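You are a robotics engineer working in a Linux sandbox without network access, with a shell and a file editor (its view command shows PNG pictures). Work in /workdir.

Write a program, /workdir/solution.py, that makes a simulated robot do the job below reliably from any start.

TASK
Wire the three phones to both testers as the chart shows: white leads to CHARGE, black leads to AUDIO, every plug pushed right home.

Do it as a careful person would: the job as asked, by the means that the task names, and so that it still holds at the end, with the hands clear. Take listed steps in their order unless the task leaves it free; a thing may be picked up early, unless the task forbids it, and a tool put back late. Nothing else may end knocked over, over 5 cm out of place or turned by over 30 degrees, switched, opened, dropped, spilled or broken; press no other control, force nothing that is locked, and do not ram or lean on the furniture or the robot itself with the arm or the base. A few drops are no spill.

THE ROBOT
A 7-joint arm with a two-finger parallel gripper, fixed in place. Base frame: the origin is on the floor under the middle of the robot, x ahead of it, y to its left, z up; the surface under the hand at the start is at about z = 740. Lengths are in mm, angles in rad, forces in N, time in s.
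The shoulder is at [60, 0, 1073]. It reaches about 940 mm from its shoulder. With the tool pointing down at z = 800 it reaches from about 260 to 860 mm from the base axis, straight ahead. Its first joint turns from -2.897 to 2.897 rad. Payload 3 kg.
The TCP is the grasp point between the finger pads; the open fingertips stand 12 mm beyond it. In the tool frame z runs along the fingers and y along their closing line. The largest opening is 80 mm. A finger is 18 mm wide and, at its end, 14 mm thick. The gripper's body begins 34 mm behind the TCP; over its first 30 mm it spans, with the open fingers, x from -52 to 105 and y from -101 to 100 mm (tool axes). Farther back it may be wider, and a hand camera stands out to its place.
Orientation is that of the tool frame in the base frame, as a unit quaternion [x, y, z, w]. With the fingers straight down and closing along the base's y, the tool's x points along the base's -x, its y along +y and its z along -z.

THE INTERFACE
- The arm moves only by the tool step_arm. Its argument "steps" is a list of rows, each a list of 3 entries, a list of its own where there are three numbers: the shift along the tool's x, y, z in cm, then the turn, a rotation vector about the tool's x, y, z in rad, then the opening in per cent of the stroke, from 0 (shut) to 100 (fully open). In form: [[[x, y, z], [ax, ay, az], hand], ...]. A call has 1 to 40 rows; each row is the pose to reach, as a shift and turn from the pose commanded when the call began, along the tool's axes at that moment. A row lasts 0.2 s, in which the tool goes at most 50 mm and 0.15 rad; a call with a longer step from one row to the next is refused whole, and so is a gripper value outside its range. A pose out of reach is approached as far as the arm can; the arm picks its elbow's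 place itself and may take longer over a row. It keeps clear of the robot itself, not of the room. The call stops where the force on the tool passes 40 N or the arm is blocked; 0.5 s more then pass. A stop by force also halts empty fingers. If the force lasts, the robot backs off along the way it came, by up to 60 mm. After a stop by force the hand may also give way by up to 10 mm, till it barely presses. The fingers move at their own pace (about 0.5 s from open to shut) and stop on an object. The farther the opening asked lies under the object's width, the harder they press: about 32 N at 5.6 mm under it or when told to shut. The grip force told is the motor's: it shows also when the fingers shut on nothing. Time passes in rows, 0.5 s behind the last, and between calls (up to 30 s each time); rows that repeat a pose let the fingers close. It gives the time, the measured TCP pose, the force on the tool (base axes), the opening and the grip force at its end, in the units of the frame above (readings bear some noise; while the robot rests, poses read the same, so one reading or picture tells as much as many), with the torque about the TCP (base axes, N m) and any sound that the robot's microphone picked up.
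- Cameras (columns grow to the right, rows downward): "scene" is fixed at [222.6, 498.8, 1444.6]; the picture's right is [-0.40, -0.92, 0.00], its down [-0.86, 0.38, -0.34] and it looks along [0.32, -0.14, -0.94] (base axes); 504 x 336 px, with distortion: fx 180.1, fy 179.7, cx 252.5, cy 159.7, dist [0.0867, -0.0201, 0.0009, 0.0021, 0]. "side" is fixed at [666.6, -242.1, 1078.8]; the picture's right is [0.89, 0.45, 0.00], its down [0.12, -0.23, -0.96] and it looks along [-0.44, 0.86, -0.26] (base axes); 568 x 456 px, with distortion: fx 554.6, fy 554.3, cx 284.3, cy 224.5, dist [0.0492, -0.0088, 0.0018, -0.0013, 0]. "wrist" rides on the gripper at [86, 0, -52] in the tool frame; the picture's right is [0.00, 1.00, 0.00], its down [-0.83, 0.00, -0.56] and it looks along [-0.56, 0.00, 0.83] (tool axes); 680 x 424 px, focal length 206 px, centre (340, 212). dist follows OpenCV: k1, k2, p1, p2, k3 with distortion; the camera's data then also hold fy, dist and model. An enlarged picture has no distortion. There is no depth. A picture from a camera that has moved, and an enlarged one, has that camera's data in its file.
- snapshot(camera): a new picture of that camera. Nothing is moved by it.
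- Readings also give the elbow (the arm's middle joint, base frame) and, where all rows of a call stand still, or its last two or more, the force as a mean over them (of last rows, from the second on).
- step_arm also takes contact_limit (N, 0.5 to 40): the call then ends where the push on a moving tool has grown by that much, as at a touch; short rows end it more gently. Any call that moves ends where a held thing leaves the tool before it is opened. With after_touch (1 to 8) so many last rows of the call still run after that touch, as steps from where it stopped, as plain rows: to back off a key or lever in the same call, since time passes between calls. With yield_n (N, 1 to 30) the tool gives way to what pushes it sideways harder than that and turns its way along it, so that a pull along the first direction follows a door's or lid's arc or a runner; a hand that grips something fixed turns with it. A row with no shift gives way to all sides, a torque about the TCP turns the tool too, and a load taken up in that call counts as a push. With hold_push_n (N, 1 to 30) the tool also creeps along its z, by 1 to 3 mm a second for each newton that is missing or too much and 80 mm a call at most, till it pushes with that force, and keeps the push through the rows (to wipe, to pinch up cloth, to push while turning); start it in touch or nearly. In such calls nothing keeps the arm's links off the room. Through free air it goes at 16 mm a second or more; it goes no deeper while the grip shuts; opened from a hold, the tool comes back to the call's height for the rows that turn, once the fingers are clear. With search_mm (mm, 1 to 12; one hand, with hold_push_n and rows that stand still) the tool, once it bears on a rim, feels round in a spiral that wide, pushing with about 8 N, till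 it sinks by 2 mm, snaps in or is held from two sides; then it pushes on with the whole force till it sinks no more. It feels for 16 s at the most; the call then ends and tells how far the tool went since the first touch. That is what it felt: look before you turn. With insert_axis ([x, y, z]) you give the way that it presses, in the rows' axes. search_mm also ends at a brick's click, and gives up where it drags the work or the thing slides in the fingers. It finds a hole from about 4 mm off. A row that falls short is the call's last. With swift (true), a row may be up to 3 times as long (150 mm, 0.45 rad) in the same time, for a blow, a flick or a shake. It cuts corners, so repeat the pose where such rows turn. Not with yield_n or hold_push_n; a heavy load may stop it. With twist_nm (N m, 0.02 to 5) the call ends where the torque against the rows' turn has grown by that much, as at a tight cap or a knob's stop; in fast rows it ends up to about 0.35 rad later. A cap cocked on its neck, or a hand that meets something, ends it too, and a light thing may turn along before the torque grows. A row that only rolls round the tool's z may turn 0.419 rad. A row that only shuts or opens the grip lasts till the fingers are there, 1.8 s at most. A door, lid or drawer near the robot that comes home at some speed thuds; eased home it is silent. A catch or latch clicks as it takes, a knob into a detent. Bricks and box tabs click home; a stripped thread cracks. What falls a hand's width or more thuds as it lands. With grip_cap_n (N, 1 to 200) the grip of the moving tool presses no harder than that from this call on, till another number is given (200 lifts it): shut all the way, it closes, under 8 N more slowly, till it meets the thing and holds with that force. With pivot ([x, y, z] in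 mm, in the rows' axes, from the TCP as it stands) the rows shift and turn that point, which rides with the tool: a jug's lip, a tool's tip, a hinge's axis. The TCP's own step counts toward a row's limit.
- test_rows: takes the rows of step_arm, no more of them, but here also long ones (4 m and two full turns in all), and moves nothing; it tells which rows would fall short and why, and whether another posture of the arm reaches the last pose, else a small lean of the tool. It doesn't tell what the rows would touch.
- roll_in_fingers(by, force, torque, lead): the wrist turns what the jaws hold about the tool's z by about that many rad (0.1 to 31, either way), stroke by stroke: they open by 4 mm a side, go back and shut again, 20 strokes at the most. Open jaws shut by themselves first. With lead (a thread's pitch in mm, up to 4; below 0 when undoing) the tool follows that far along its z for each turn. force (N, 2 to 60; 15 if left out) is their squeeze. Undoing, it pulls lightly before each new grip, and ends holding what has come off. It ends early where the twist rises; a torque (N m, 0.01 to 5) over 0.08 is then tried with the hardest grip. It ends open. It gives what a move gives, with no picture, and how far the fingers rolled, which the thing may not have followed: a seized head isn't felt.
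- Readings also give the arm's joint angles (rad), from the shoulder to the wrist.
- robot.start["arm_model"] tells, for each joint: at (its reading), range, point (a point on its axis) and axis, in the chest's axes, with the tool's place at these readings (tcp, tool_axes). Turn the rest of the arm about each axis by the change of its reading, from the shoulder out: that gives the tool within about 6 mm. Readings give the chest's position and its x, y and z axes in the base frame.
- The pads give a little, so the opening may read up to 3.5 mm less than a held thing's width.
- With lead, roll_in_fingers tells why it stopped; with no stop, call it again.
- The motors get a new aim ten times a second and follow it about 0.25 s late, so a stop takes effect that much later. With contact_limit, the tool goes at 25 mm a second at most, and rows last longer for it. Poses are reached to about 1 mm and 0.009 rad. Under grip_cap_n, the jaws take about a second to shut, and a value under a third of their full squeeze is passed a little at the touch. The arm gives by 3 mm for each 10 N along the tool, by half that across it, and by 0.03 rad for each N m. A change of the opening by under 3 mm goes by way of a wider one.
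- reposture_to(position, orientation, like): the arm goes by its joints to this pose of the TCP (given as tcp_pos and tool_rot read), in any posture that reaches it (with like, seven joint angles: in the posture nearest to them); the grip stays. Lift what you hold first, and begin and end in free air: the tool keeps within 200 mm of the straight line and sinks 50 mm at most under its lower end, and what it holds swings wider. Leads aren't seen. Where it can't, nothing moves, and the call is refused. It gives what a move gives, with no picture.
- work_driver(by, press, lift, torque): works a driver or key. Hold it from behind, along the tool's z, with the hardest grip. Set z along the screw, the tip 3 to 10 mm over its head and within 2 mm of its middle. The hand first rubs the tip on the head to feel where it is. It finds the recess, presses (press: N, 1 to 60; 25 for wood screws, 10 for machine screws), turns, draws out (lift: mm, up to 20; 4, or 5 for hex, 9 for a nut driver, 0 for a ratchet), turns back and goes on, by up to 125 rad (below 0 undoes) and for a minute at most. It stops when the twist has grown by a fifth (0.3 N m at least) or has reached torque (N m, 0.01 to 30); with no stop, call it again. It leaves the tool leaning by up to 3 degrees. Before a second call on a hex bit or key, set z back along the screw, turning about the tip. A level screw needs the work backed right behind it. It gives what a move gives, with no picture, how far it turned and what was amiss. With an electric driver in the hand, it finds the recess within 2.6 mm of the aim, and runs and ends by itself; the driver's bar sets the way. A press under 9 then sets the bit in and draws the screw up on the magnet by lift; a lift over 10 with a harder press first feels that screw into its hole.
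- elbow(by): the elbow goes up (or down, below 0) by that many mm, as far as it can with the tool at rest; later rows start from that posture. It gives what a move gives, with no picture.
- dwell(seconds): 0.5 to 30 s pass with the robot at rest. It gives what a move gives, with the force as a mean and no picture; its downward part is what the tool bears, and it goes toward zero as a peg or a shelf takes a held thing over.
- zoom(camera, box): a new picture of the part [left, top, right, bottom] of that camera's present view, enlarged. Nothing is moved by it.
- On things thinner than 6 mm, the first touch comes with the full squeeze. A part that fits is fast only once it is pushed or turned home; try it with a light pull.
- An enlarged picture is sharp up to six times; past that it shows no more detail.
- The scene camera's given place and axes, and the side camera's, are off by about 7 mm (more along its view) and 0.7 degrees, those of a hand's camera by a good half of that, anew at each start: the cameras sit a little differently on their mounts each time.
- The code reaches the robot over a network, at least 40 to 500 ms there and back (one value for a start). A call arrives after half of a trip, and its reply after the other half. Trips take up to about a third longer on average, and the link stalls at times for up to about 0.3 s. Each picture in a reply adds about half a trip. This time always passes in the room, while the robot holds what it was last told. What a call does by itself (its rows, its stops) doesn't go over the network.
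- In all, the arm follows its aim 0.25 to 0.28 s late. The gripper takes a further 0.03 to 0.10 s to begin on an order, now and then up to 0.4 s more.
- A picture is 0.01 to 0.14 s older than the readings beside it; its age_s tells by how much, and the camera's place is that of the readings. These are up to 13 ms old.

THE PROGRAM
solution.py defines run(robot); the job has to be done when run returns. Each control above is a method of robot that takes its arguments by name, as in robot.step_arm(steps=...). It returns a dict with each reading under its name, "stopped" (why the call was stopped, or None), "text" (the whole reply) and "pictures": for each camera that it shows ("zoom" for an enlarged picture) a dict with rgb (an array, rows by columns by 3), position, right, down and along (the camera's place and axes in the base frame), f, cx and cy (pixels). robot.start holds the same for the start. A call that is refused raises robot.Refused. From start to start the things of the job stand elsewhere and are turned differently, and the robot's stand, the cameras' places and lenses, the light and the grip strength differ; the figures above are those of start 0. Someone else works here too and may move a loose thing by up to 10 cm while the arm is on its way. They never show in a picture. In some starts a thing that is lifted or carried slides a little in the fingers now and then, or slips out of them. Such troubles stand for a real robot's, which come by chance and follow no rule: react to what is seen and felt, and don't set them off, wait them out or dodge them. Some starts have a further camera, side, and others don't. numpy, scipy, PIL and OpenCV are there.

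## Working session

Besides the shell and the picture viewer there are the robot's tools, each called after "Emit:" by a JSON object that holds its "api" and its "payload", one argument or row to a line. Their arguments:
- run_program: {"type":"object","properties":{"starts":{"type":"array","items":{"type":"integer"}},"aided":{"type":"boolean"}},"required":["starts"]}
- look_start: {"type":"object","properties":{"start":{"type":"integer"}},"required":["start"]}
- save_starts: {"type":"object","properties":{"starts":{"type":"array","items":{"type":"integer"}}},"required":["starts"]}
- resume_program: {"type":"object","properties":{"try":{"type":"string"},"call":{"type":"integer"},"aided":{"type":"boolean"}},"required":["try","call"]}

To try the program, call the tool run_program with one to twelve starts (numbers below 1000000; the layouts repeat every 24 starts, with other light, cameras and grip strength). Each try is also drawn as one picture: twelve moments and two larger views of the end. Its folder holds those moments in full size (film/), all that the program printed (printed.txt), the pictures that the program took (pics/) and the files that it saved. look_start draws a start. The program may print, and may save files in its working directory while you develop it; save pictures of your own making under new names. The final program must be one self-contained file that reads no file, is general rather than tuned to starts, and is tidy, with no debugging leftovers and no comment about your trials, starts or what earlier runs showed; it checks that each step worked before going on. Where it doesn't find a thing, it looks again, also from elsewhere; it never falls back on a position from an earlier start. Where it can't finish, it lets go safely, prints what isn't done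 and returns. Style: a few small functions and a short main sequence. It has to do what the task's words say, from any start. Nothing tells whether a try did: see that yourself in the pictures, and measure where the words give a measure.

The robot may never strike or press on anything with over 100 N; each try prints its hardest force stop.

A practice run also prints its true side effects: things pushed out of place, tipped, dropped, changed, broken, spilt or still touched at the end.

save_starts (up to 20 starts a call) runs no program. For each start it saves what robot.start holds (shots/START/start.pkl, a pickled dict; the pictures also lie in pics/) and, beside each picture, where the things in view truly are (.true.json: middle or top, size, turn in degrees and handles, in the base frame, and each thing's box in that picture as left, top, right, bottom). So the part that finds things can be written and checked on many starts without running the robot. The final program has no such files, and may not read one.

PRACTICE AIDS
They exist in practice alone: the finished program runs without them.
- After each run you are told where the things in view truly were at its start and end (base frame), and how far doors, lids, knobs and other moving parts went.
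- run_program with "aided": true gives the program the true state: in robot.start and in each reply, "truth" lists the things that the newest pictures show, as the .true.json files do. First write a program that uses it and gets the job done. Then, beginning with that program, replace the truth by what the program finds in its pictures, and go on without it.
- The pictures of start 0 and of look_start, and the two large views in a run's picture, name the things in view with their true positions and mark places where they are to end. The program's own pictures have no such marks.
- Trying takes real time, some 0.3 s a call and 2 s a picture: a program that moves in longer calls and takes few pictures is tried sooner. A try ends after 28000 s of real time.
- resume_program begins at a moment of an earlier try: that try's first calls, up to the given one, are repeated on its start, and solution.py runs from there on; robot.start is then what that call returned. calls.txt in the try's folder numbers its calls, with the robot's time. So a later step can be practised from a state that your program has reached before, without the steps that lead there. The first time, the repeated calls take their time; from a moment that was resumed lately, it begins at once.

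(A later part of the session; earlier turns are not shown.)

```bash
cd /workdir; ls; wc -l src/*; cd tmp; python steps.py '028_start243:0-24'
```

```text
__pycache__
build.sh
dev.py
pics
runs
shots
solution.py
src
src_v1
src_v10
src_v2
src_v3
src_v4
src_v5
src_v6
src_v7
src_v8
src_v9
start0
tmp
  104 src/00_head.py
  170 src/10_hand.py
  188 src/20_rig.py
  241 src/30_leads.py
  163 src/40_plan.py
  376 src/50_work.py
   98 src/60_main.py
   41 src/dev_common.py
    6 src/dev_force.py
   15 src/dev_gather.py
   58 src/dev_log.py
    9 src/dev_resume.py
    1 src/dev_short.py
 1470 total
##### 028_start243 24 steps ['PRINT All twelve plugs are home.']
1 w(-44,74,-2|86)>[w166] x100 
2 s(-45,32,-2|100)>[s89] x100 S 
3 j(-124,-191,-32|61)>[j-198] x63 S 
4 j(-143,-228,-13|73)>[j62] x73 
5 j(-62,-52,5|89)>[j-230] x90 
6 j(-21,-138,-6|90)>[j-24] x74 CABLE  
7 j(-39,-86,19|92)>[j-24] x92@z7.8 S 
8 w(-59,231,-34|95)>[w230] x100 
9 s(-79,194,-19|95)>[s3] x99 S 
10 w(-61,160,0|99)>[w198] x90 e-12,-20  S 
11 s(-59,118,11|99)>[s-83] x100 e4,4  
12 j(-60,-161,0|65)>[j-166] ODD x70 CABLE  
13 j(-75,-200,-9|78)>[j-166] ODD x75@z7.7 e-4,-4  S 
14 j(-15,10,-32|49)>[j-110] ODD x41 
15 j(-114,-73,-17|37)>[j-110] ODD x47@z7.8 
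16 [w230]1.00 PUSH [w230]0.90 PUSH !no plug was found for the empty sock (13 seats)
17 j(-13,9,-32|43)>[j-110] ODD x44 
18 j(-136,-67,163|27)>[j-110] ODD x41 
19 !no plug was found for the empty sock 
20 [w166]1.00 PUSH !no plug was found for the empty sock (12 seats)
21 DRAW [j-166] POP S 
22 j(-17,15,-15|75)>[j-110] ODD x62 CABLE sk0.15 e4,0  !the lead is caught, or has slipped o (11 seats)
23 j(-17,25,-11|73)>[j-110] ODD x67 CABLE  
24 j(-48,84,13|98)>[j-110] ODD x95 e-20,-20  [s89]1.00 [s3]1.30 PUSH (13 seats)
```

```bash
cd /workdir; cat src/00_head.py src/40_plan.py src/60_main.py
```

```text
"""Wire three phones to the CHARGE and AUDIO testers as the chart shows.

All work is done in the rig's frame: the origin lies on the bench under the middle of the row of
sockets, x runs into the sockets, y to the left and z up. Lengths are in mm, angles in rad.
"""
import functools
import itertools
from collections import namedtuple
from dataclasses import dataclass, replace

import cv2
import numpy as np
from scipy import ndimage
from scipy.optimize import least_squares
from scipy.spatial.transform import Rotation

X, Y, Z = np.eye(3)
BENCH_HEIGHT, BENCH_FRONT = 740.0, -305.0
MAX_STEPS = 90

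# The rig's build.
SOCKET_HEIGHT = 35.0
TESTER_Y, TESTER_PITCH, PHONE_PITCH = 198.0, 32.0, 86.0
CHARGE = [("wide", TESTER_Y + k * TESTER_PITCH) for k in (1, 0, -1)]
AUDIO = [("jack", -TESTER_Y + k * TESTER_PITCH) for k in (1, 0, -1)]
PHONE_USB = [("slim", k * PHONE_PITCH + 3) for k in (1, 0, -1)]
PHONE_JACK = [("jack", k * PHONE_PITCH - 24) for k in (1, 0, -1)]
SOCKETS = CHARGE + PHONE_USB + PHONE_JACK + AUDIO
SOCKET_RIM = {"wide": (15.0, 7.0), "slim": (11.0, 5.0), "jack": (6.0, 6.0)}
CHART_FOOT, CHART_LEAN, CHART_COLUMN = 154.0, 0.38, 130.5
RIG_BOXES = np.array([[(0, 145, 0), (116, 251, 70)], [(0, -251, 0), (116, -145, 70)],
                      [(-4, -145, 0), (160, 145, 30)], [(0, -145, 0), (160, 145, 44)],
                      [(33, -145, 0), (46, 145, 54)], [(150, -185, 0), (260, 185, 270)]], float)

# The leads' build: a plug's body (length, width, height), its metal tip's length and its colour.
Build = namedtuple("Build", "length width height tip colour")
BUILDS = {"wide": Build(24, 16, 8, 9, "white"), "slim": Build(21, 12, 6, 7, "white"),
          "jack": Build(22, 8, 8, 14, "black")}
BOOT, CABLE_LENGTH, CABLE_WIDTH, TRACE_STEP = 8.0, 430.0, 3.3, 5.0

# The hand's outline in the tool frame, and the room it keeps out of besides the rig.
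HAND_BOXES = [((-22, -102, -64), (22, 102, -34)), ((-53, -17, -70), (-20, 17, -38)),
              ((66, -18, -70), (106, 18, -32)), ((-9, -30, -34), (9, 30, 12))]
OFF_LIMITS = np.array([[(50, 430, 0), (400, 900, 400)], [(50, -900, 0), (400, -430, 400)]], float)
FINGERTIP, FINGER_THICKNESS = 12.5, 14.0
SOFT_GRIP, FULL_GRIP = 6.0, 200.0
GRIP_BACK, GRIP_PLAY, HOVER, CARRY_HEIGHT, DRAW_HEIGHT = 14.0, 3.5, 10.0, 72.0, 390.0

# The hand camera in the tool frame, near enough to aim a zoom.
CAMERA_PLACE = np.array([86.0, 0, -52])
CAMERA_AXES = np.array([[0, 1, 0], [-0.827, 0, -0.563], [-0.563, 0, 0.827]]).T
PICTURE, FOCAL = np.array([680, 424]), 206.0


class Trouble(Exception):
    """A step did not work."""


def unit(v):
    return v / max(np.linalg.norm(v), 1e-9)


def ramp(v, low, high):
    return np.clip((v - low) / (high - low), 0, 1)


def wrap(angle):
    return (angle + np.pi) % (2 * np.pi) - np.pi


def turn(axis, angle):
    return Rotation.from_rotvec(np.multiply(axis, angle)).as_matrix()


def tool_axes(heading=0.0, lean=0.0):
    """Fingers down, the camera behind them facing `heading`; `lean` tips the fingers forward."""
    return turn(Z, heading) @ turn(Y, np.pi - lean)


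def span(half, step):
    """Even steps from about -half through 0 to half."""
    return step * np.arange(-round(half / step), round(half / step) + 1)


def grid(xs, ys, zs):
    return np.stack(np.meshgrid(xs, ys, zs), -1).reshape(-1, 3).astype(float)


def towards(heading):
    return np.stack([np.cos(heading), np.sin(heading)], -1)


def lifted(point, z):
    return np.array([point[0], point[1], z], float)


def bearing_of(v):
    return np.arctan2(v[1], v[0])


def mouth(socket):
    return np.array([0, socket[1], SOCKET_HEIGHT])


# ---------------------------------------------------------------- which plug goes where

def camera_pose(eye, lean):
    rot = tool_axes(0, lean)
    return np.array(eye, float) - rot @ CAMERA_PLACE, rot


def look_down(hand, point, height, zoom, sides=(0,), upright=0.0):
    """Pictures of a point from as nearly above it as the arm can get, `sides` to its left."""
    for slope in (0, 0.15, 0.3, 0.45, 0.7, 1.1):
        lean = min(np.arctan(slope) - upright, 0.3)
        poses = [camera_pose(point + [-slope * height, side, height], lean) for side in sides]
        if all(hand.can(*pose) for pose in poses):
            break
    views = []
    for pose in poses:
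        hand.travel(*pose, opening=0)
        views.append(hand.look(point, zoom))
    return views


def loose_plugs(top, seated, doubts):
    """The likeliest plugs for the empty sockets, the colours that fall short, and the plugs too many."""
    found = [next((checked for seen, checked in doubts if seen.kind == plug.kind and seen.moved(plug) < 8), plug)
             for colour in ("white", "black") for plug in find_plugs(top, colour)]
    plugs, short, spare = [], set(), []
    for kind, build in BUILDS.items():
        due = sum(s[0] == kind and s not in seated for s in SOCKETS)
        likely = sorted((p for p in found if p.kind == kind and p.score > 0.27), key=lambda p: -p.score)
        plugs += likely[:due + min(due, 2)]
        short |= {build.colour} if sum(p.score > 0.58 for p in likely) < due else set()
        spare += [p for p in likely[due:] if p.score > 0.55]
    return plugs, short, spare


def survey(hand, seated, doubts, y):
    """A map of the bench seen from above `y`, and beside the testers too if plugs are missing."""
    top = TopView((-400, -372), (150, 430), 1.0)
    hand.travel(*camera_pose((-200, y, 305), -0.27), opening=0)
    for box in ((60, 140, 350, 321), (330, 140, 620, 321), (215, 0, 465, 156), (0, 0, 250, 156), (430, 0, 680, 156)):
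        top.add(hand.look(box=box))
    plugs, short, spare = loose_plugs(top, seated, doubts)
    for side in (1, -1) if "white" in short else (-1, 1):
        if short:
            hand.travel(*camera_pose((-200, side * 270, 280), 0.2), opening=0)
            top.add(hand.look(np.array([30, side * 340, 0]), 5), afresh=True)
            plugs, short, spare = loose_plugs(top, seated, doubts)
    return top, plugs, spare


def pairings(ends, most):
    """All ways to make up to so many pairs of the ends."""
    if len(ends) < 2 or most == 0:
        yield []
        return
    yield from pairings(ends[1:], most)
    for k in range(1, len(ends)):
        yield from ([(ends[0], ends[k])] + rest for rest in pairings(ends[1:k] + ends[k + 1:], most - 1))


def kind_of(end):
    return end.kind if isinstance(end, Plug) else end[0]


def memory_cost(pair, known):
    """How far the two ends are from having been one lead at the last look."""
    def change(now, before):
        if isinstance(now, Plug) and isinstance(before, Plug) and now.kind == before.kind:
            return min(now.moved(before) / 4, 16)
        return 0 if now == before else 20
    return min((change(pair[0], a) + change(pair[1], b) for lead in known for a, b in (lead, lead[::-1])), default=20)


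def fold_cost(a, b):
    """How unlike two plugs lie to those of a folded lead: side by side, the same way round."""
    if not isinstance(b, Plug):
        return 10
    apart, ahead = b.front - a.front, unit(towards(a.heading) + towards(b.heading))
    return min((abs(np.linalg.norm(apart) - 42) + abs(apart @ ahead)) / 5 + 10 * abs(wrap(a.heading - b.heading)), 16)


def pair_up(top, plugs, links, seated, known):
    """The leads, each a loose plug and its other end: a loose plug, or the socket that it is in."""
    def on_map(end):
        if isinstance(end, Plug):
            return end.root, end.heading
        root = mouth(end) - (BUILDS[end[0]].length + BOOT) * X
        return top.flat(root, top.eye(root[:2])), 0.0

    leads = []
    for kinds in ({"wide", "slim"}, {"jack"}):
        due = [link for link in links if kind_of(link[0]) in kinds and not seated.issuperset(link)]
        ends = [plug for plug in plugs if plug.kind in kinds] + [s for link in due for s in link if s in seated]
        costs = {}
        for k, a in enumerate(ends):
            mates = [b for b in ends[k + 1:] if {kind_of(a), kind_of(b)} == kinds]
            if mates and isinstance(a, Plug):
                for b, cost in zip(mates, join_costs(top, a, [on_map(b) for b in mates])):
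                    doubt = sum(25 * max(0.75 - end.score, 0) for end in (a, b) if isinstance(end, Plug))
                    costs[a, b] = min(0.6 * cost, 22) + min(memory_cost((a, b), known), 20) + fold_cost(a, b) + doubt - 52
        leads += min(pairings(ends, len(due)), key=lambda pairs: sum(costs.get(pair, np.inf) for pair in pairs))
    return leads


def covers(way, plug, clear=40):
    """How much a cable along these points would hinder a grip on the plug."""
    return ramp(np.linalg.norm(way - plug.grip, axis=1).min(), clear, 0.45 * clear)


def plugged_way(first, second):
    """Roughly where a lead will lie between two sockets."""
    t = np.linspace(0, 1, 50)[:, None]
    depth = 4 / 3 * np.sqrt(max(CABLE_LENGTH ** 2 - 1.3 * (first[1] - second[1]) ** 2, 0)) / 2
    loop = np.c_[-32 - 3 * depth * t * (1 - t), first[1] + (second[1] - first[1]) * t * t * (3 - 2 * t)]
    return np.r_[[(-12, first[1])], loop, [(-12, second[1])]]


def first_move(top, lead, link, misses):
    """(cost, plug, socket): the better way to begin a link with a loose lead. A long carry swings its other end."""
    moves = []
    for (a, b), (first, second) in itertools.product((lead, lead[::-1]), (link, link[::-1])):
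        if a.kind == first[0]:
            sweep = np.linspace((-70, first[1]), (a.behind(230) + b.behind(230)) / 2, 30)
            way, later = abs(a.front[1] - first[1]), abs(b.front[1] - second[1])
            cost = (covers(sweep, b) + (way + later) / 400 + 0.45 * ramp(way, 60, 150) + ramp(a.score, 0.6, 0.3)
                    + 0.5 * ramp(clutter(top, a.grip, a.heading, BUILDS[a.kind].width + 4), 10, 60)
                    + sum(0.3 for miss in misses if np.linalg.norm(miss.pos[:2] - a.grip) < 20))
            moves.append((cost, a, first))
    return min(moves, key=lambda move: move[0], default=(np.inf, None, None))


def odd_move(plugs, links, seated):
    """For want of a whole lead: the likeliest plug and a socket for its colour, of a begun link if there is one."""
    sockets = [s for link in sorted(links, key=seated.isdisjoint) for s in link if s not in seated]
    moves = [(p, s) for p in plugs for s in sockets if BUILDS[p.kind].colour == BUILDS[s[0]].colour]
    if not moves:
        raise Trouble("no plug was found for the empty sockets")
    return max(moves, key=lambda move: move[0].score + 0.1 * (move[0].kind == move[1][0]))


def next_move(top, leads, links, seated, misses):
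    """The plug to take next and its socket: a begun link first, else so that cables cover few loose plugs."""
    for plug, end in leads:
        if not isinstance(end, Plug):
            return plug, next(s for link in links if end in link for s in link if s != end)
    links = [link for link in links if not seated.intersection(link)]
    moves = {(lead, link): first_move(top, lead, link, misses) for lead in leads for link in links}
    moves = {key: move for key, move in moves.items() if move[1]}
    hinder = {(link, lead): sum(covers(plugged_way(*link), plug) for plug in lead) for lead in leads for link in links}
    lying = {lead: np.vstack([np.r_[np.linspace(p.behind(-12), p.root, 9), cable_of(top, p, 150)[0]] for p in lead])
             for lead in leads}
    beside = {(other, lead): sum(covers(lying[other], plug, 26) for plug in lead) for lead in leads for other in leads}

    @functools.cache
    def best(leads, links):
        options = [(move[0] + sum(hinder[link, other] + beside[other, lead] for other in leads - {lead})
                    + best(leads - {lead}, links - {link})[0], move[1:])
                   for (lead, link), move in moves.items() if lead in leads and link in links]
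        return min(options, key=lambda option: option[0], default=(0, None))

    return best(frozenset(leads), frozenset(links))[1]


# ---------------------------------------------------------------- the job

class Job:
    """What is known so far: the filled sockets, which ends belong together, and what did not work."""

    def __init__(self, hand, links):
        self.hand, self.links = hand, links
        self.seated, self.tried = set(), set()
        self.leads, self.doubts, self.misses = [], [], []
        self.idle = self.stalled = 0  # steps since a plug was last taken, and since one last went in

    def check_sockets(self):
        """Look at every socket that has had a plug; True if all twelve are filled."""
        self.hand.heard.discard("pop")
        self.seated = filled(self.hand, self.tried)
        return len(self.seated) == len(SOCKETS) and "pop" not in self.hand.heard

    def look_over(self):
        """A map of the bench, the loose plugs on it, and any that seem too many."""
        self.idle, self.stalled = self.idle + 1, self.stalled + 1
        if self.idle % 4 == 0:
            self.doubts = []
        top, plugs, spare = survey(self.hand, self.seated, self.doubts, (90, 0, -90)[self.idle % 3])
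        if any(plug.score > 0.7 for plug in spare) or self.idle % 4 == 3 or "pop" in self.hand.heard:
            self.check_sockets()
            plugs, _, spare = loose_plugs(top, self.seated, self.doubts)
        return top, plugs, spare

    def take(self, top, seen, plugs, socket):
        """Look closely at a plug and take hold of it."""
        plug, near = look_closer(self.hand, top, seen, plugs)
        real = plug.score > 0.54 - 0.025 * self.idle
        if not real or plug.kind != seen.kind and plug.score > 0.88:
            self.doubts.append((seen, replace(plug, score=plug.score * real)))
            raise Trouble("the plug is not where it was")
        hold = best_hold(self.hand, near, plug, socket, self.seated, self.misses)
        if hold is None:
            self.doubts.append((seen, replace(seen, score=0.3)))
            raise Trouble("the plug cannot be reached")
        self.idle = 0
        self.misses.append(hold)
        return pinch(self.hand, hold)

    def seat(self, top, hold, socket):
        """Put the held plug into its socket and let go; unless it snapped home, look what the socket has."""
        self.tried.add(socket)
        self.seated.discard(socket)
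        try:
            plug_in(self.hand, top, hold, socket, self.seated)
        except Trouble:
            let_go(self.hand, 220)
            self.seated |= filled(self.hand, [socket])
            raise
        self.seated.add(socket)
        let_go(self.hand)

    def step(self):
        """Put one plug in, or bring one to where it can be gripped."""
        top, plugs, spare = self.look_over()
        begun = [a for link in self.links for a, b in (link, link[::-1]) if a in self.seated and b not in self.seated]
        if begun and self.stalled % 8 == 0:
            socket = begun[self.stalled // 8 % len(begun)]
            return self.seat(top, draw_out(self.hand, top, socket), socket)
        leads = pair_up(top, plugs, self.links, self.seated, self.leads)
        self.leads += leads
        seen, socket = (next_move(top, leads, self.links, self.seated, self.misses)
                        or odd_move(plugs + spare, self.links, self.seated))
        hold = self.take(top, seen, plugs, socket)
        if hold.square:
            self.seat(top, hold, socket)
            self.leads = [tuple(socket if end is seen else end for end in lead) for lead in self.leads]
            self.misses.pop()
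            self.stalled = 0
        else:
            set_aside(self.hand, top, hold, self.seated)
            let_go(self.hand)

    def wire(self):
        for _ in range(MAX_STEPS):
            try:
                if len(self.seated) == len(SOCKETS) and self.check_sockets():
                    return
                self.step()
            except (Trouble, self.hand.robot.Refused) as trouble:
                print("Trying again:", trouble)
                let_go(self.hand, 220)
        raise Trouble(f"these sockets are still empty: {[s for s in SOCKETS if s not in self.seated]}")


def run(robot):
    hand = Hand(robot)
    try:
        find_rig(hand)
        Job(hand, read_chart(hand, calibrate(hand))).wire()
        print("All twelve plugs are home.")
    except (Trouble, robot.Refused) as trouble:
        print("Not done:", trouble)
    hand.rise(200)
```

```bash
cd /workdir; cat src/10_hand.py src/30_leads.py
```

```text
# ---------------------------------------------------------------- arm and camera

class View:
    """A picture of the hand camera, placed in the hand's working frame."""

    def __init__(self, picture, hand):
        self.picture, self.rgb = picture, picture["rgb"]
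        self.f, self.centre = picture["f"], np.array([picture["cx"], picture["cy"]])
        self.place(hand.mount, hand.origin, hand.axes)

    def place(self, mount, origin, axes):
        told = np.array([self.picture[k] for k in ("right", "down", "along")]).T
        self.eye = (self.picture["position"] + told @ mount[:3] - origin) @ axes
        self.axes = axes.T @ told @ Rotation.from_rotvec(mount[3:]).as_matrix()
        return self

    def project(self, points):
        seen = (np.asarray(points) - self.eye) @ self.axes
        return self.centre + self.f * seen[..., :2] / np.maximum(seen[..., 2:], 1e-3)

    def shows(self, points, margin=0):
        pixels = self.project(points)
        return ((pixels >= margin) & (pixels <= PICTURE - 1 - margin)).all(-1)

    def sample(self, points, image=None, border=cv2.BORDER_REPLICATE):
        """The picture's (or image's) values at a 2-D array of points."""
        pixels = np.clip(self.project(points), -9, 9999).astype(np.float32)
        image = self.rgb if image is None else image
        return cv2.remap(image, pixels, None, cv2.INTER_LINEAR, borderMode=border)


def sheet(origin, across, down, us, vs):
    """Points on a plane, as rows by columns by 3."""
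    return origin + np.asarray(us)[None, :, None] * across + np.asarray(vs)[:, None, None] * down


class Hand:
    """Moves the tool to poses in a working frame and takes pictures there."""

    def __init__(self, robot):
        self.robot, self.reading = robot, robot.start
        self.origin, self.axes, self.mount = np.zeros(3), np.eye(3), np.zeros(6)
        self.shoulder = np.add(robot.start["chest position"], robot.start["arm_model"]["point"][0])
        self.opening, self.heard = self.gap, set()
        self.aim = self.pos, self.rot
        self.outline = np.vstack([grid(*(np.linspace(a, b, 2 + int((b - a) / 20)) for a, b in zip(*box)))
                                  for box in HAND_BOXES])

    def set_frame(self, origin, yaw):
        pos, rot = self.origin + self.axes @ self.aim[0], self.axes @ self.aim[1]
        shoulder = self.origin + self.axes @ self.shoulder
        self.origin, self.axes = np.array(origin, float), turn(Z, yaw)
        self.aim = (pos - self.origin) @ self.axes, self.axes.T @ rot
        self.shoulder = (shoulder - self.origin) @ self.axes

    @property
    def pos(self):
        return (self.reading["tcp_pos"] - self.origin) @ self.axes

    @property
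    def rot(self):
        return self.axes.T @ Rotation.from_quat(self.reading["tool_rot"]).as_matrix()

    @property
    def force(self):
        return np.array(self.reading.get("mean force", self.reading["force"])) @ self.axes

    @property
    def gap(self):
        return self.reading["finger_gap"]

    def reaches(self, pos, rot):
        """Whether the pose leaves the elbow a useful bend."""
        to_wrist = pos - 207 * rot[:, 2] - self.shoulder
        along = to_wrist @ rot[:, 2]
        return np.hypot(np.linalg.norm(to_wrist - along * rot[:, 2]) - 88, along) < 692

    @staticmethod
    def hits(points, seated=()):
        """Whether any of the points is at the rig, at a plug in one of the seated sockets, or off limits."""
        plugs = [[(-30, y - 6, 0), (0, y + 6, SOCKET_HEIGHT + 5)] for _, y in seated]
        low, high = np.array([*RIG_BOXES, *OFF_LIMITS, *plugs]).swapaxes(0, 1)
        return ((points[:, None] > low - 5) & (points[:, None] < high + [5, 5, 2])).all(-1).any()

    def can(self, pos, rot, seated=()):
        """Whether the pose is in reach and the hand has room there."""
        wrist_turn = bearing_of(-rot[:, 0]) - bearing_of(pos - self.shoulder)
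        return self.reaches(pos, rot) and abs(wrist_turn) < 2.65 and not self.hits(pos + self.outline @ rot.T, seated)

    def go(self, *poses, opening=None, step=40.0, rest=0, **options):
        """Go through poses (a position, or a position and axes). False if the arm was stopped."""
        self.opening = self.opening if opening is None else opening
        path = [self.aim]
        for pose in poses or [self.aim]:
            pos, rot = pose if isinstance(pose, tuple) else (pose, path[-1][1])
            start, start_rot = path[-1]
            shift, spin = pos - start, Rotation.from_matrix(start_rot.T @ rot).as_rotvec()
            n = int(np.ceil(max(np.linalg.norm(shift) / step, np.linalg.norm(spin) / 0.13, 1)))
            path += [(start + shift * k / n, start_rot @ turn(spin, k / n)) for k in range(1, n + 1)]
        path = path[1:] + path[-1:] * rest
        return all(self.run_rows(path[i:i + 20], options) for i in range(0, len(path), 20))

    def run_rows(self, path, options):
        start, start_rot = self.aim
        rows = [[((pos - start) @ start_rot / 10).tolist(),
                 Rotation.from_matrix(start_rot.T @ rot).as_rotvec().tolist(),
                 float(np.clip(self.opening / 0.8, 0, 100))] for pos, rot in path]
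        self.reading = self.robot.step_arm(steps=rows, **options)
        self.heard.update(sound for sound in ("snap", "pop") if sound in self.reading["text"])
        self.aim = path[-1]
        if self.reading["stopped"] or np.linalg.norm(self.aim[0] - self.pos) > 10:
            way = unit(path[-1][0] - start)
            on_line = start + way * ((self.pos - start) @ way)
            straight = np.linalg.norm(on_line - self.pos) < 3 and np.allclose(start_rot, path[-1][1], atol=0.01)
            self.aim = (on_line, start_rot) if straight else (self.pos, self.rot)
            return False
        return True

    def move(self, *poses, **options):
        """Like go, through free air, where a stop is a fault."""
        if not self.go(*poses, **options):
            raise Trouble(f"the arm fell short ({self.reading['stopped']})")

    def settle(self, within=0.7):
        """Take out most of what is left of the arm's error."""
        pos, rot = self.aim
        for share in (0.85, 0.6, 0.5):
            if np.linalg.norm(pos - self.pos) < within and np.allclose(rot, self.rot, atol=0.012):
                break
            self.aim = pos + share * (self.pos - pos), self.rot
            self.move((pos, rot), rest=2)

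    def rise(self, height):
        if self.aim[0][2] < height:
            self.go(lifted(self.aim[0], height))

    def travel(self, pos, rot, opening):
        """Go to a pose high in the air, by the joints if the straight way fails or twists the arm."""
        self.rise(100)
        arrived = self.go((pos, rot), opening=opening, rest=2)
        if opening == 0 and self.gap > 1.2:
            self.go(opening=60, rest=5)
        joints = self.reading["joint angles"]
        if arrived and max(abs(joints[2]), abs(joints[4])) < 1.3:
            return
        self.rise(200)
        place, axes = self.origin + self.axes @ pos, self.axes @ rot
        bearing = bearing_of(place)
        like = [bearing, 0.2, 0, 2.2, 0, 0.8, wrap(bearing - np.arctan2(-axes[0, 1], axes[1, 1]))]
        try:
            self.reading = self.robot.reposture_to(position=place.tolist(), like=[float(a) for a in like],
                                                   orientation=Rotation.from_matrix(axes).as_quat().tolist())
        except self.robot.Refused:
            pass
        self.aim = self.pos, self.rot
        self.move((pos, rot), rest=2)

    def look(self, target=None, zoom=1.0, box=None):
        """A picture, enlarged round a point or to a box."""
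        if target is not None:
            seen = ((target - self.pos) @ self.rot - CAMERA_PLACE) @ CAMERA_AXES
            half = PICTURE / 2 / zoom
            middle = np.clip(PICTURE / 2 + FOCAL * seen[:2] / seen[2], half, PICTURE - half)
            box = [*(middle - half), *(middle + half)]
        if box is None:
            return View(self.robot.snapshot(camera="wrist")["pictures"]["wrist"], self)
        reply = self.robot.zoom(camera="wrist", box=[int(round(v)) for v in box])
        return View(reply["pictures"]["zoom"], self)


# ---------------------------------------------------------------- plugs and cables

@dataclass(eq=False)
class Plug:
    """A loose plug: its body's front, where it points, its middle's height, and how well it was seen."""
    kind: str
    front: np.ndarray
    heading: float
    z: float = 3.5
    score: float = 0.0

    def behind(self, distance):
        return self.front - distance * towards(self.heading)

    @property
    def grip(self):
        return self.behind(GRIP_BACK)

    @property
    def root(self):
        return self.behind(BUILDS[self.kind].length + BOOT)

    @property
    def rise(self):
        """How far it clearly lies above the bench. Its shadow makes a black plug seem higher than a white one."""
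        build = BUILDS[self.kind]
        seen = self.z - build.height / 2 - (1.5 if build.colour == "black" else -0.5)
        return seen if seen > 1.6 else 0.0

    def overlaps(self, other):
        along, across = turn(Z, -self.heading)[:2, :2] @ (other.behind(11) - self.behind(11))
        return abs(along) < 18 and abs(across) < 0.8 * BUILDS[self.kind].width

    def moved(self, other):
        """How far this pose is from another's, in mm."""
        return np.linalg.norm(self.front - other.front) + 30 * abs(wrap(self.heading - other.heading))


class TopView:
    """Maps of how white and how black things stand out from the bench, on a level plane."""

    def __init__(self, low, high, cell, z=3.5):
        self.low, self.cell, self.z = np.array(low, float), cell, z
        self.size = tuple(int(n) for n in (high - self.low) / cell)
        self.maps = {name: np.zeros(self.size[::-1], np.float32) for name in ("white", "black", "seen")}
        self.maps["eye"] = np.zeros((*self.size[::-1], 3), np.float32)

    def flatten(self, view):
        """The view laid on the plane, and where that shows the bench rather than the rig."""
        corners = np.float32([(0, 0), (1, 0), (1, 1), (0, 1)]) * 50
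        seen = np.float32([*view.eye[:2] + 100 * view.axes[:2, 2] - self.low]) / self.cell + corners
        pixels = view.project(np.c_[self.low + seen * self.cell, [self.z] * 4])
        warp = cv2.getPerspectiveTransform(np.float32(pixels), np.float32(seen))
        shown = cv2.warpPerspective(np.ones(view.rgb.shape[:2], np.uint8), warp, self.size, flags=cv2.INTER_NEAREST)
        for low, high in RIG_BOXES + [[-1.5], [1.5]]:
            box = grid(*zip(low, high))
            box[:, 2] = box[:, 2].clip(0, view.eye[2] - 30)
            hidden = view.eye + (box - view.eye) * (view.eye[2] - self.z) / (view.eye[2] - box[:, 2:])
            cv2.fillConvexPoly(shown, cv2.convexHull(np.int32((hidden[:, :2] - self.low) / self.cell)), 0)
        return cv2.warpPerspective(view.rgb, warp, self.size, borderMode=cv2.BORDER_REPLICATE), shown > 0

    def add(self, view, afresh=False):
        """Fill in what this view shows; what earlier ones showed stays, unless it is to be drawn afresh."""
        rgb, shown = self.flatten(view)
        skip = round(3 / self.cell)
        nearest = ndimage.distance_transform_edt(~shown[::skip, ::skip], return_distances=False, return_indices=True)
        mirrored = [np.clip(2 * n - i, 0, len(i.swapaxes(0, k)) - 1) for k, (n, i) in enumerate(zip(nearest, np.indices(nearest.shape[1:])))]
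        ground = cv2.resize(cv2.medianBlur(rgb[::skip, ::skip][tuple(mirrored)], 21), self.size)
        new = shown & (afresh | (self.maps["seen"] == 0))
        r, _, b = ((rgb[new] + 4.0) / (ground[new] + 4.0)).T
        self.maps["white"][new] = ramp(b, 1.1, 1.6) * ramp(b / r, 1.1, 1.35)
        self.maps["black"][new] = ramp(r / np.sqrt(b / r), 0.6, 0.36) * ramp(b / r, 0.98, 1.2)
        self.maps["eye"][new | (self.maps["seen"] == 0)] = view.eye
        self.maps["seen"][new] = 1
        return self.derive()

    def derive(self):
        """From the colour maps: where the bench is taken, and where a cable of each colour may run."""
        self.maps["taken"] = np.float32(np.maximum(self.maps["white"], self.maps["black"]) > 0.6)
        for colour, other, full in (("white", "black", 0.65), ("black", "white", 0.55)):
            cable = ramp(cv2.GaussianBlur(self.maps[colour], (0, 0), 1.3 / self.cell), 0, full)
            unknown = np.maximum(1 - self.maps["seen"], cv2.dilate(self.maps[other], None))
            self.maps[colour + " way"] = np.maximum(3 * cable, 2.3 * unknown)
        return self

    def at(self, name, points):
        """The values of a map at an array of points."""
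        cells = ((points - self.low) / self.cell).astype(np.float32)
        rows = np.resize(cells, (cells.size // 2000 + 1, 1000, 2))
        return cv2.remap(self.maps[name], rows, None, cv2.INTER_LINEAR).ravel()[:cells.size // 2].reshape(cells.shape[:-1])

    def eye(self, point):
        """From where the map was seen at a point."""
        column, row = np.clip((point - self.low) / self.cell, 0, np.subtract(self.size, 1)).astype(int)
        return self.maps["eye"][row, column]

    def flat(self, points, eye):
        """Where points in space show on the map."""
        rays = points - eye
        return eye[:2] + rays[..., :2] * (self.z - eye[2]) / rays[..., 2:]

    def draw(self, name, points, width, value):
        cells = np.int32((np.asarray(points) - self.low) / self.cell)
        cv2.polylines(self.maps[name], [cells], False, value, int(width / self.cell))


def stereo(views, middle, z):
    """From two views side by side: a map of what lies at height z, and of what hangs in the "air" over it."""
    tops = [TopView(middle - 120, middle + 120, 0.5, z).add(view) for view in views]
    left, right = (top.maps for top in tops)
    disc = cv2.getStructuringElement(cv2.MORPH_ELLIPSE, (5, 5))
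    filled = [np.max([m["white"], m["black"], 1 - m["seen"]], axis=0) for m in (left, right)]
    lying = np.minimum(*(cv2.dilate(f, disc) for f in filled))
    hanging = [m["taken"] * (cv2.dilate(lying * m["seen"], disc) < 0.5) for m in (left, right)]
    near = tops[0]

    def layer(view, image, height):
        scale = (view.eye[2] - z) / (view.eye[2] - height)
        warp = np.c_[scale * np.eye(2), (1 - scale) * (view.eye[:2] - near.low) / near.cell]
        return cv2.warpAffine(image, warp, near.size, flags=cv2.WARP_INVERSE_MAP)

    near.maps = {name: np.minimum(np.minimum(*filled), np.maximum(left[name], right[name])) for name in ("white", "black")}
    near.maps["seen"] = np.maximum(left["seen"], right["seen"])
    near.maps["air"] = np.max([np.minimum(*map(layer, views, images, [height] * 2))
                               for images in ((hanging[0], right["taken"]), (left["taken"], hanging[1]))
                               for height in np.arange(z + 8, max(z + 20, 44), 2)], axis=0)
    near.derive().maps["taken"] = np.float32(lying * np.maximum(left["taken"], right["taken"]) > 0.6)
    return near


def plug_scores(top, kind, middles, headings, margin):
    """How well a plug's upper face fits at each pose: filled `margin` inside it, empty that far outside."""
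    build, eye = BUILDS[kind], top.eye(middles[0, :2])
    ahead, left = (np.c_[towards(headings + angle), 0 * headings] for angle in (0, np.pi / 2))
    face = 0 if kind == "jack" else 0.4 * build.height

    def mean(us, vs, up=face):
        u, v = (a.reshape(-1, 1, 1) for a in np.meshgrid(us, vs))
        return top.at(build.colour, top.flat(middles + up * Z + u * ahead + v * left, eye)).mean(0)

    def outside(us, vs):
        return np.minimum(mean(us, vs), mean(us, vs, face - 0.7 * build.height))

    end, half, both = build.length / 2, build.width / 2, np.array([-1, 1])
    along, across = np.linspace(3 - end, end - 3, 6), (half - 1.5) * both
    body = mean(along, [margin - half, 0, half - margin])
    sides = (outside(along, [-half - margin]) + outside(along, [half + margin])) / 2
    nose = mean([end - margin], [*across, 0]) - outside([end + margin, end + 3.5], (half - 0.5) * both)
    tail = mean([margin - end], across) - outside([-end - margin, -end - 5], max(half - 1.5, 4.2) * both)
    stub = mean(-end - np.array([2, 6, 10, 14, 18]), [0], 0)
    beyond = mean(end + build.tip + np.array([2, 5, 8]), 1.5 * both)
    return np.sqrt(stub) * body * (0.45 * (body - sides) + 0.3 * nose + 0.25 * tail - 0.2 * beyond).clip(0)


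def fit_plug(tops, plug, margin, shifts, turns, rises=(0,), eye=None):
    """The best pose on a grid of changes; rises go along the line of sight from `eye`."""
    half, middle = BUILDS[plug.kind].length / 2, lifted(plug.behind(BUILDS[plug.kind].length / 2), plug.z)
    sight = Z if eye is None else (eye - middle) / (eye[2] - plug.z)
    dx, dy, dh, dz = (a.ravel() for a in np.meshgrid(shifts, shifts, turns, rises))
    middles, headings = middle + np.c_[dx, dy, 0 * dz] + dz[:, None] * sight, plug.heading + dh
    scores = np.mean([plug_scores(top, plug.kind, middles, headings, margin) for top in tops], axis=0)
    k = scores.argmax()
    front = middles[k, :2] + half * towards(headings[k])
    return Plug(plug.kind, front, wrap(headings[k]), middles[k, 2], scores[k])


def trace(top, colour, start, heading, length, beam=600):
    """Smooth ways along a cable: for each step their (points, headings, costs, parents)."""
    changes = np.array([0, 0.012, -0.012, 0.035, -0.035, 0.08, -0.08, 0.2, -0.2])
    offsets = grid([-1.5, 0, 1.5], [0], [-0.12, -0.06, 0, 0.06, 0.12])
    points = start + offsets[:, :1] * towards(heading + np.pi / 2)
    headings, costs, bends = heading + offsets[:, 2], np.zeros(15), np.zeros(15)
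    steps = [(points, headings, costs, np.zeros(15, int))]
    for _ in range(int(length / TRACE_STEP)):
        parent, change = (a.ravel() for a in np.meshgrid(np.arange(len(points)), changes))
        jolt = change / (0.012 + 0.25 * abs(bends[parent]))
        bends = (bends[parent] + change).clip(-0.6, 0.6)
        points = points[parent] + TRACE_STEP * towards(headings[parent] + bends / 2)
        headings = headings[parent] + bends
        costs = costs[parent] + 3 - top.at(colour + " way", points) + np.log1p(jolt ** 2 / 4) + 2 * bends ** 2
        keep = costs.argsort()
        keep = keep[costs[keep] < costs[keep[0]] + 45]
        cells = np.round(np.c_[points, headings / 0.04, bends / 0.04][keep]) @ [1e9, 1e6, 1e3, 1]
        keep = keep[np.sort(np.unique(cells, return_index=True)[1])]
        areas = np.round(np.c_[points / 6, headings / 0.4][keep]) @ [1e6, 1e3, 1]
        by_area = np.argsort(areas, kind="stable")
        rank = np.arange(len(keep)) - np.searchsorted(areas[by_area], areas[by_area])
        keep = keep[np.sort(by_area[rank < 20])[:beam]]
        points, headings, costs, bends = points[keep], headings[keep], costs[keep], bends[keep]
        steps.append((points, headings, costs, parent[keep]))
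    return steps


def cable_of(top, plug, length):
    """Points along the first stretch of a plug's cable, and its headings there toward the plug."""
    way, index = [], 0
    for points, _, _, parents in trace(top, BUILDS[plug.kind].colour, plug.root, plug.heading + np.pi, length, 100)[::-1]:
        way.insert(0, points[index])
        index = parents[index]
    return np.array(way), bearing_of(-np.gradient(way, axis=0).T)


def find_plugs(top, colour):
    """The plugs of a colour on the bench. Where a cable seems to run on from its nose, a plug is less likely."""
    mass = cv2.GaussianBlur(top.maps[colour], (0, 0), 3.5 / top.cell)
    lumps = top.low + np.argwhere((mass == ndimage.maximum_filter(mass, 7)) & (mass > 0.5))[:, ::-1] * top.cell
    found = []
    for lump, (kind, build) in itertools.product(lumps[lumps[:, 0] > BENCH_FRONT - 15], BUILDS.items()):
        if build.colour == colour:
            plug = fit_plug([top], Plug(kind, lump + [build.length / 2, 0], 0.0), 1.8, span(6, 2), span(np.pi, 0.15))
            found.append(fit_plug([top], plug, 1.4, span(3, 0.75), span(0.12, 0.04)))
    plugs = []
    for plug in sorted(found, key=lambda p: -p.score):
        if plug.score > 0.33 and not any(p.overlaps(plug) for p in plugs):
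            ring = plug.front + np.array([5, 7, 9, 11])[:, None, None] * towards(plug.heading + span(1.4, 0.1))
            runs_on = np.maximum(top.at(colour, ring), 1 - top.at("seen", ring)).max(1).min()
            plugs.append(replace(plug, score=plug.score * (1 - runs_on / 4)))
    return plugs


def join_costs(top, plug, ends):
    """For each end (its root and heading on the map), how poorly a cable leads there from the plug."""
    steps = trace(top, BUILDS[plug.kind].colour, plug.root, plug.heading + np.pi, CABLE_LENGTH + 70)
    return [min((costs + (np.linalg.norm(points - root, axis=1) - 3).clip(0) / 2 + 5 * abs(wrap(headings - heading))).min()
                + ((n * TRACE_STEP - CABLE_LENGTH) / 25) ** 2
                for n, (points, headings, costs, _) in enumerate(steps) if n * TRACE_STEP > CABLE_LENGTH - 90)
            for root, heading in ends]


def patch(points, heading, us, vs):
    """For each point a grid round it, `us` along the heading and `vs` across."""
    u, v = (a.reshape(-1, 1) for a in np.meshgrid(us, vs))
    return np.asarray(points)[..., None, :] + u * towards(heading) + v * towards(heading + np.pi / 2)


def clutter(top, point, heading, width, name="taken"):
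    """The area of things (mm²) where the fingers come down beside something that wide."""
    across = width / 2 + np.arange(2.5, GRIP_PLAY + FINGER_THICKNESS + 1)
    return top.at(name, patch(point, heading, span(10, 1), np.r_[across, -across])).sum()
```

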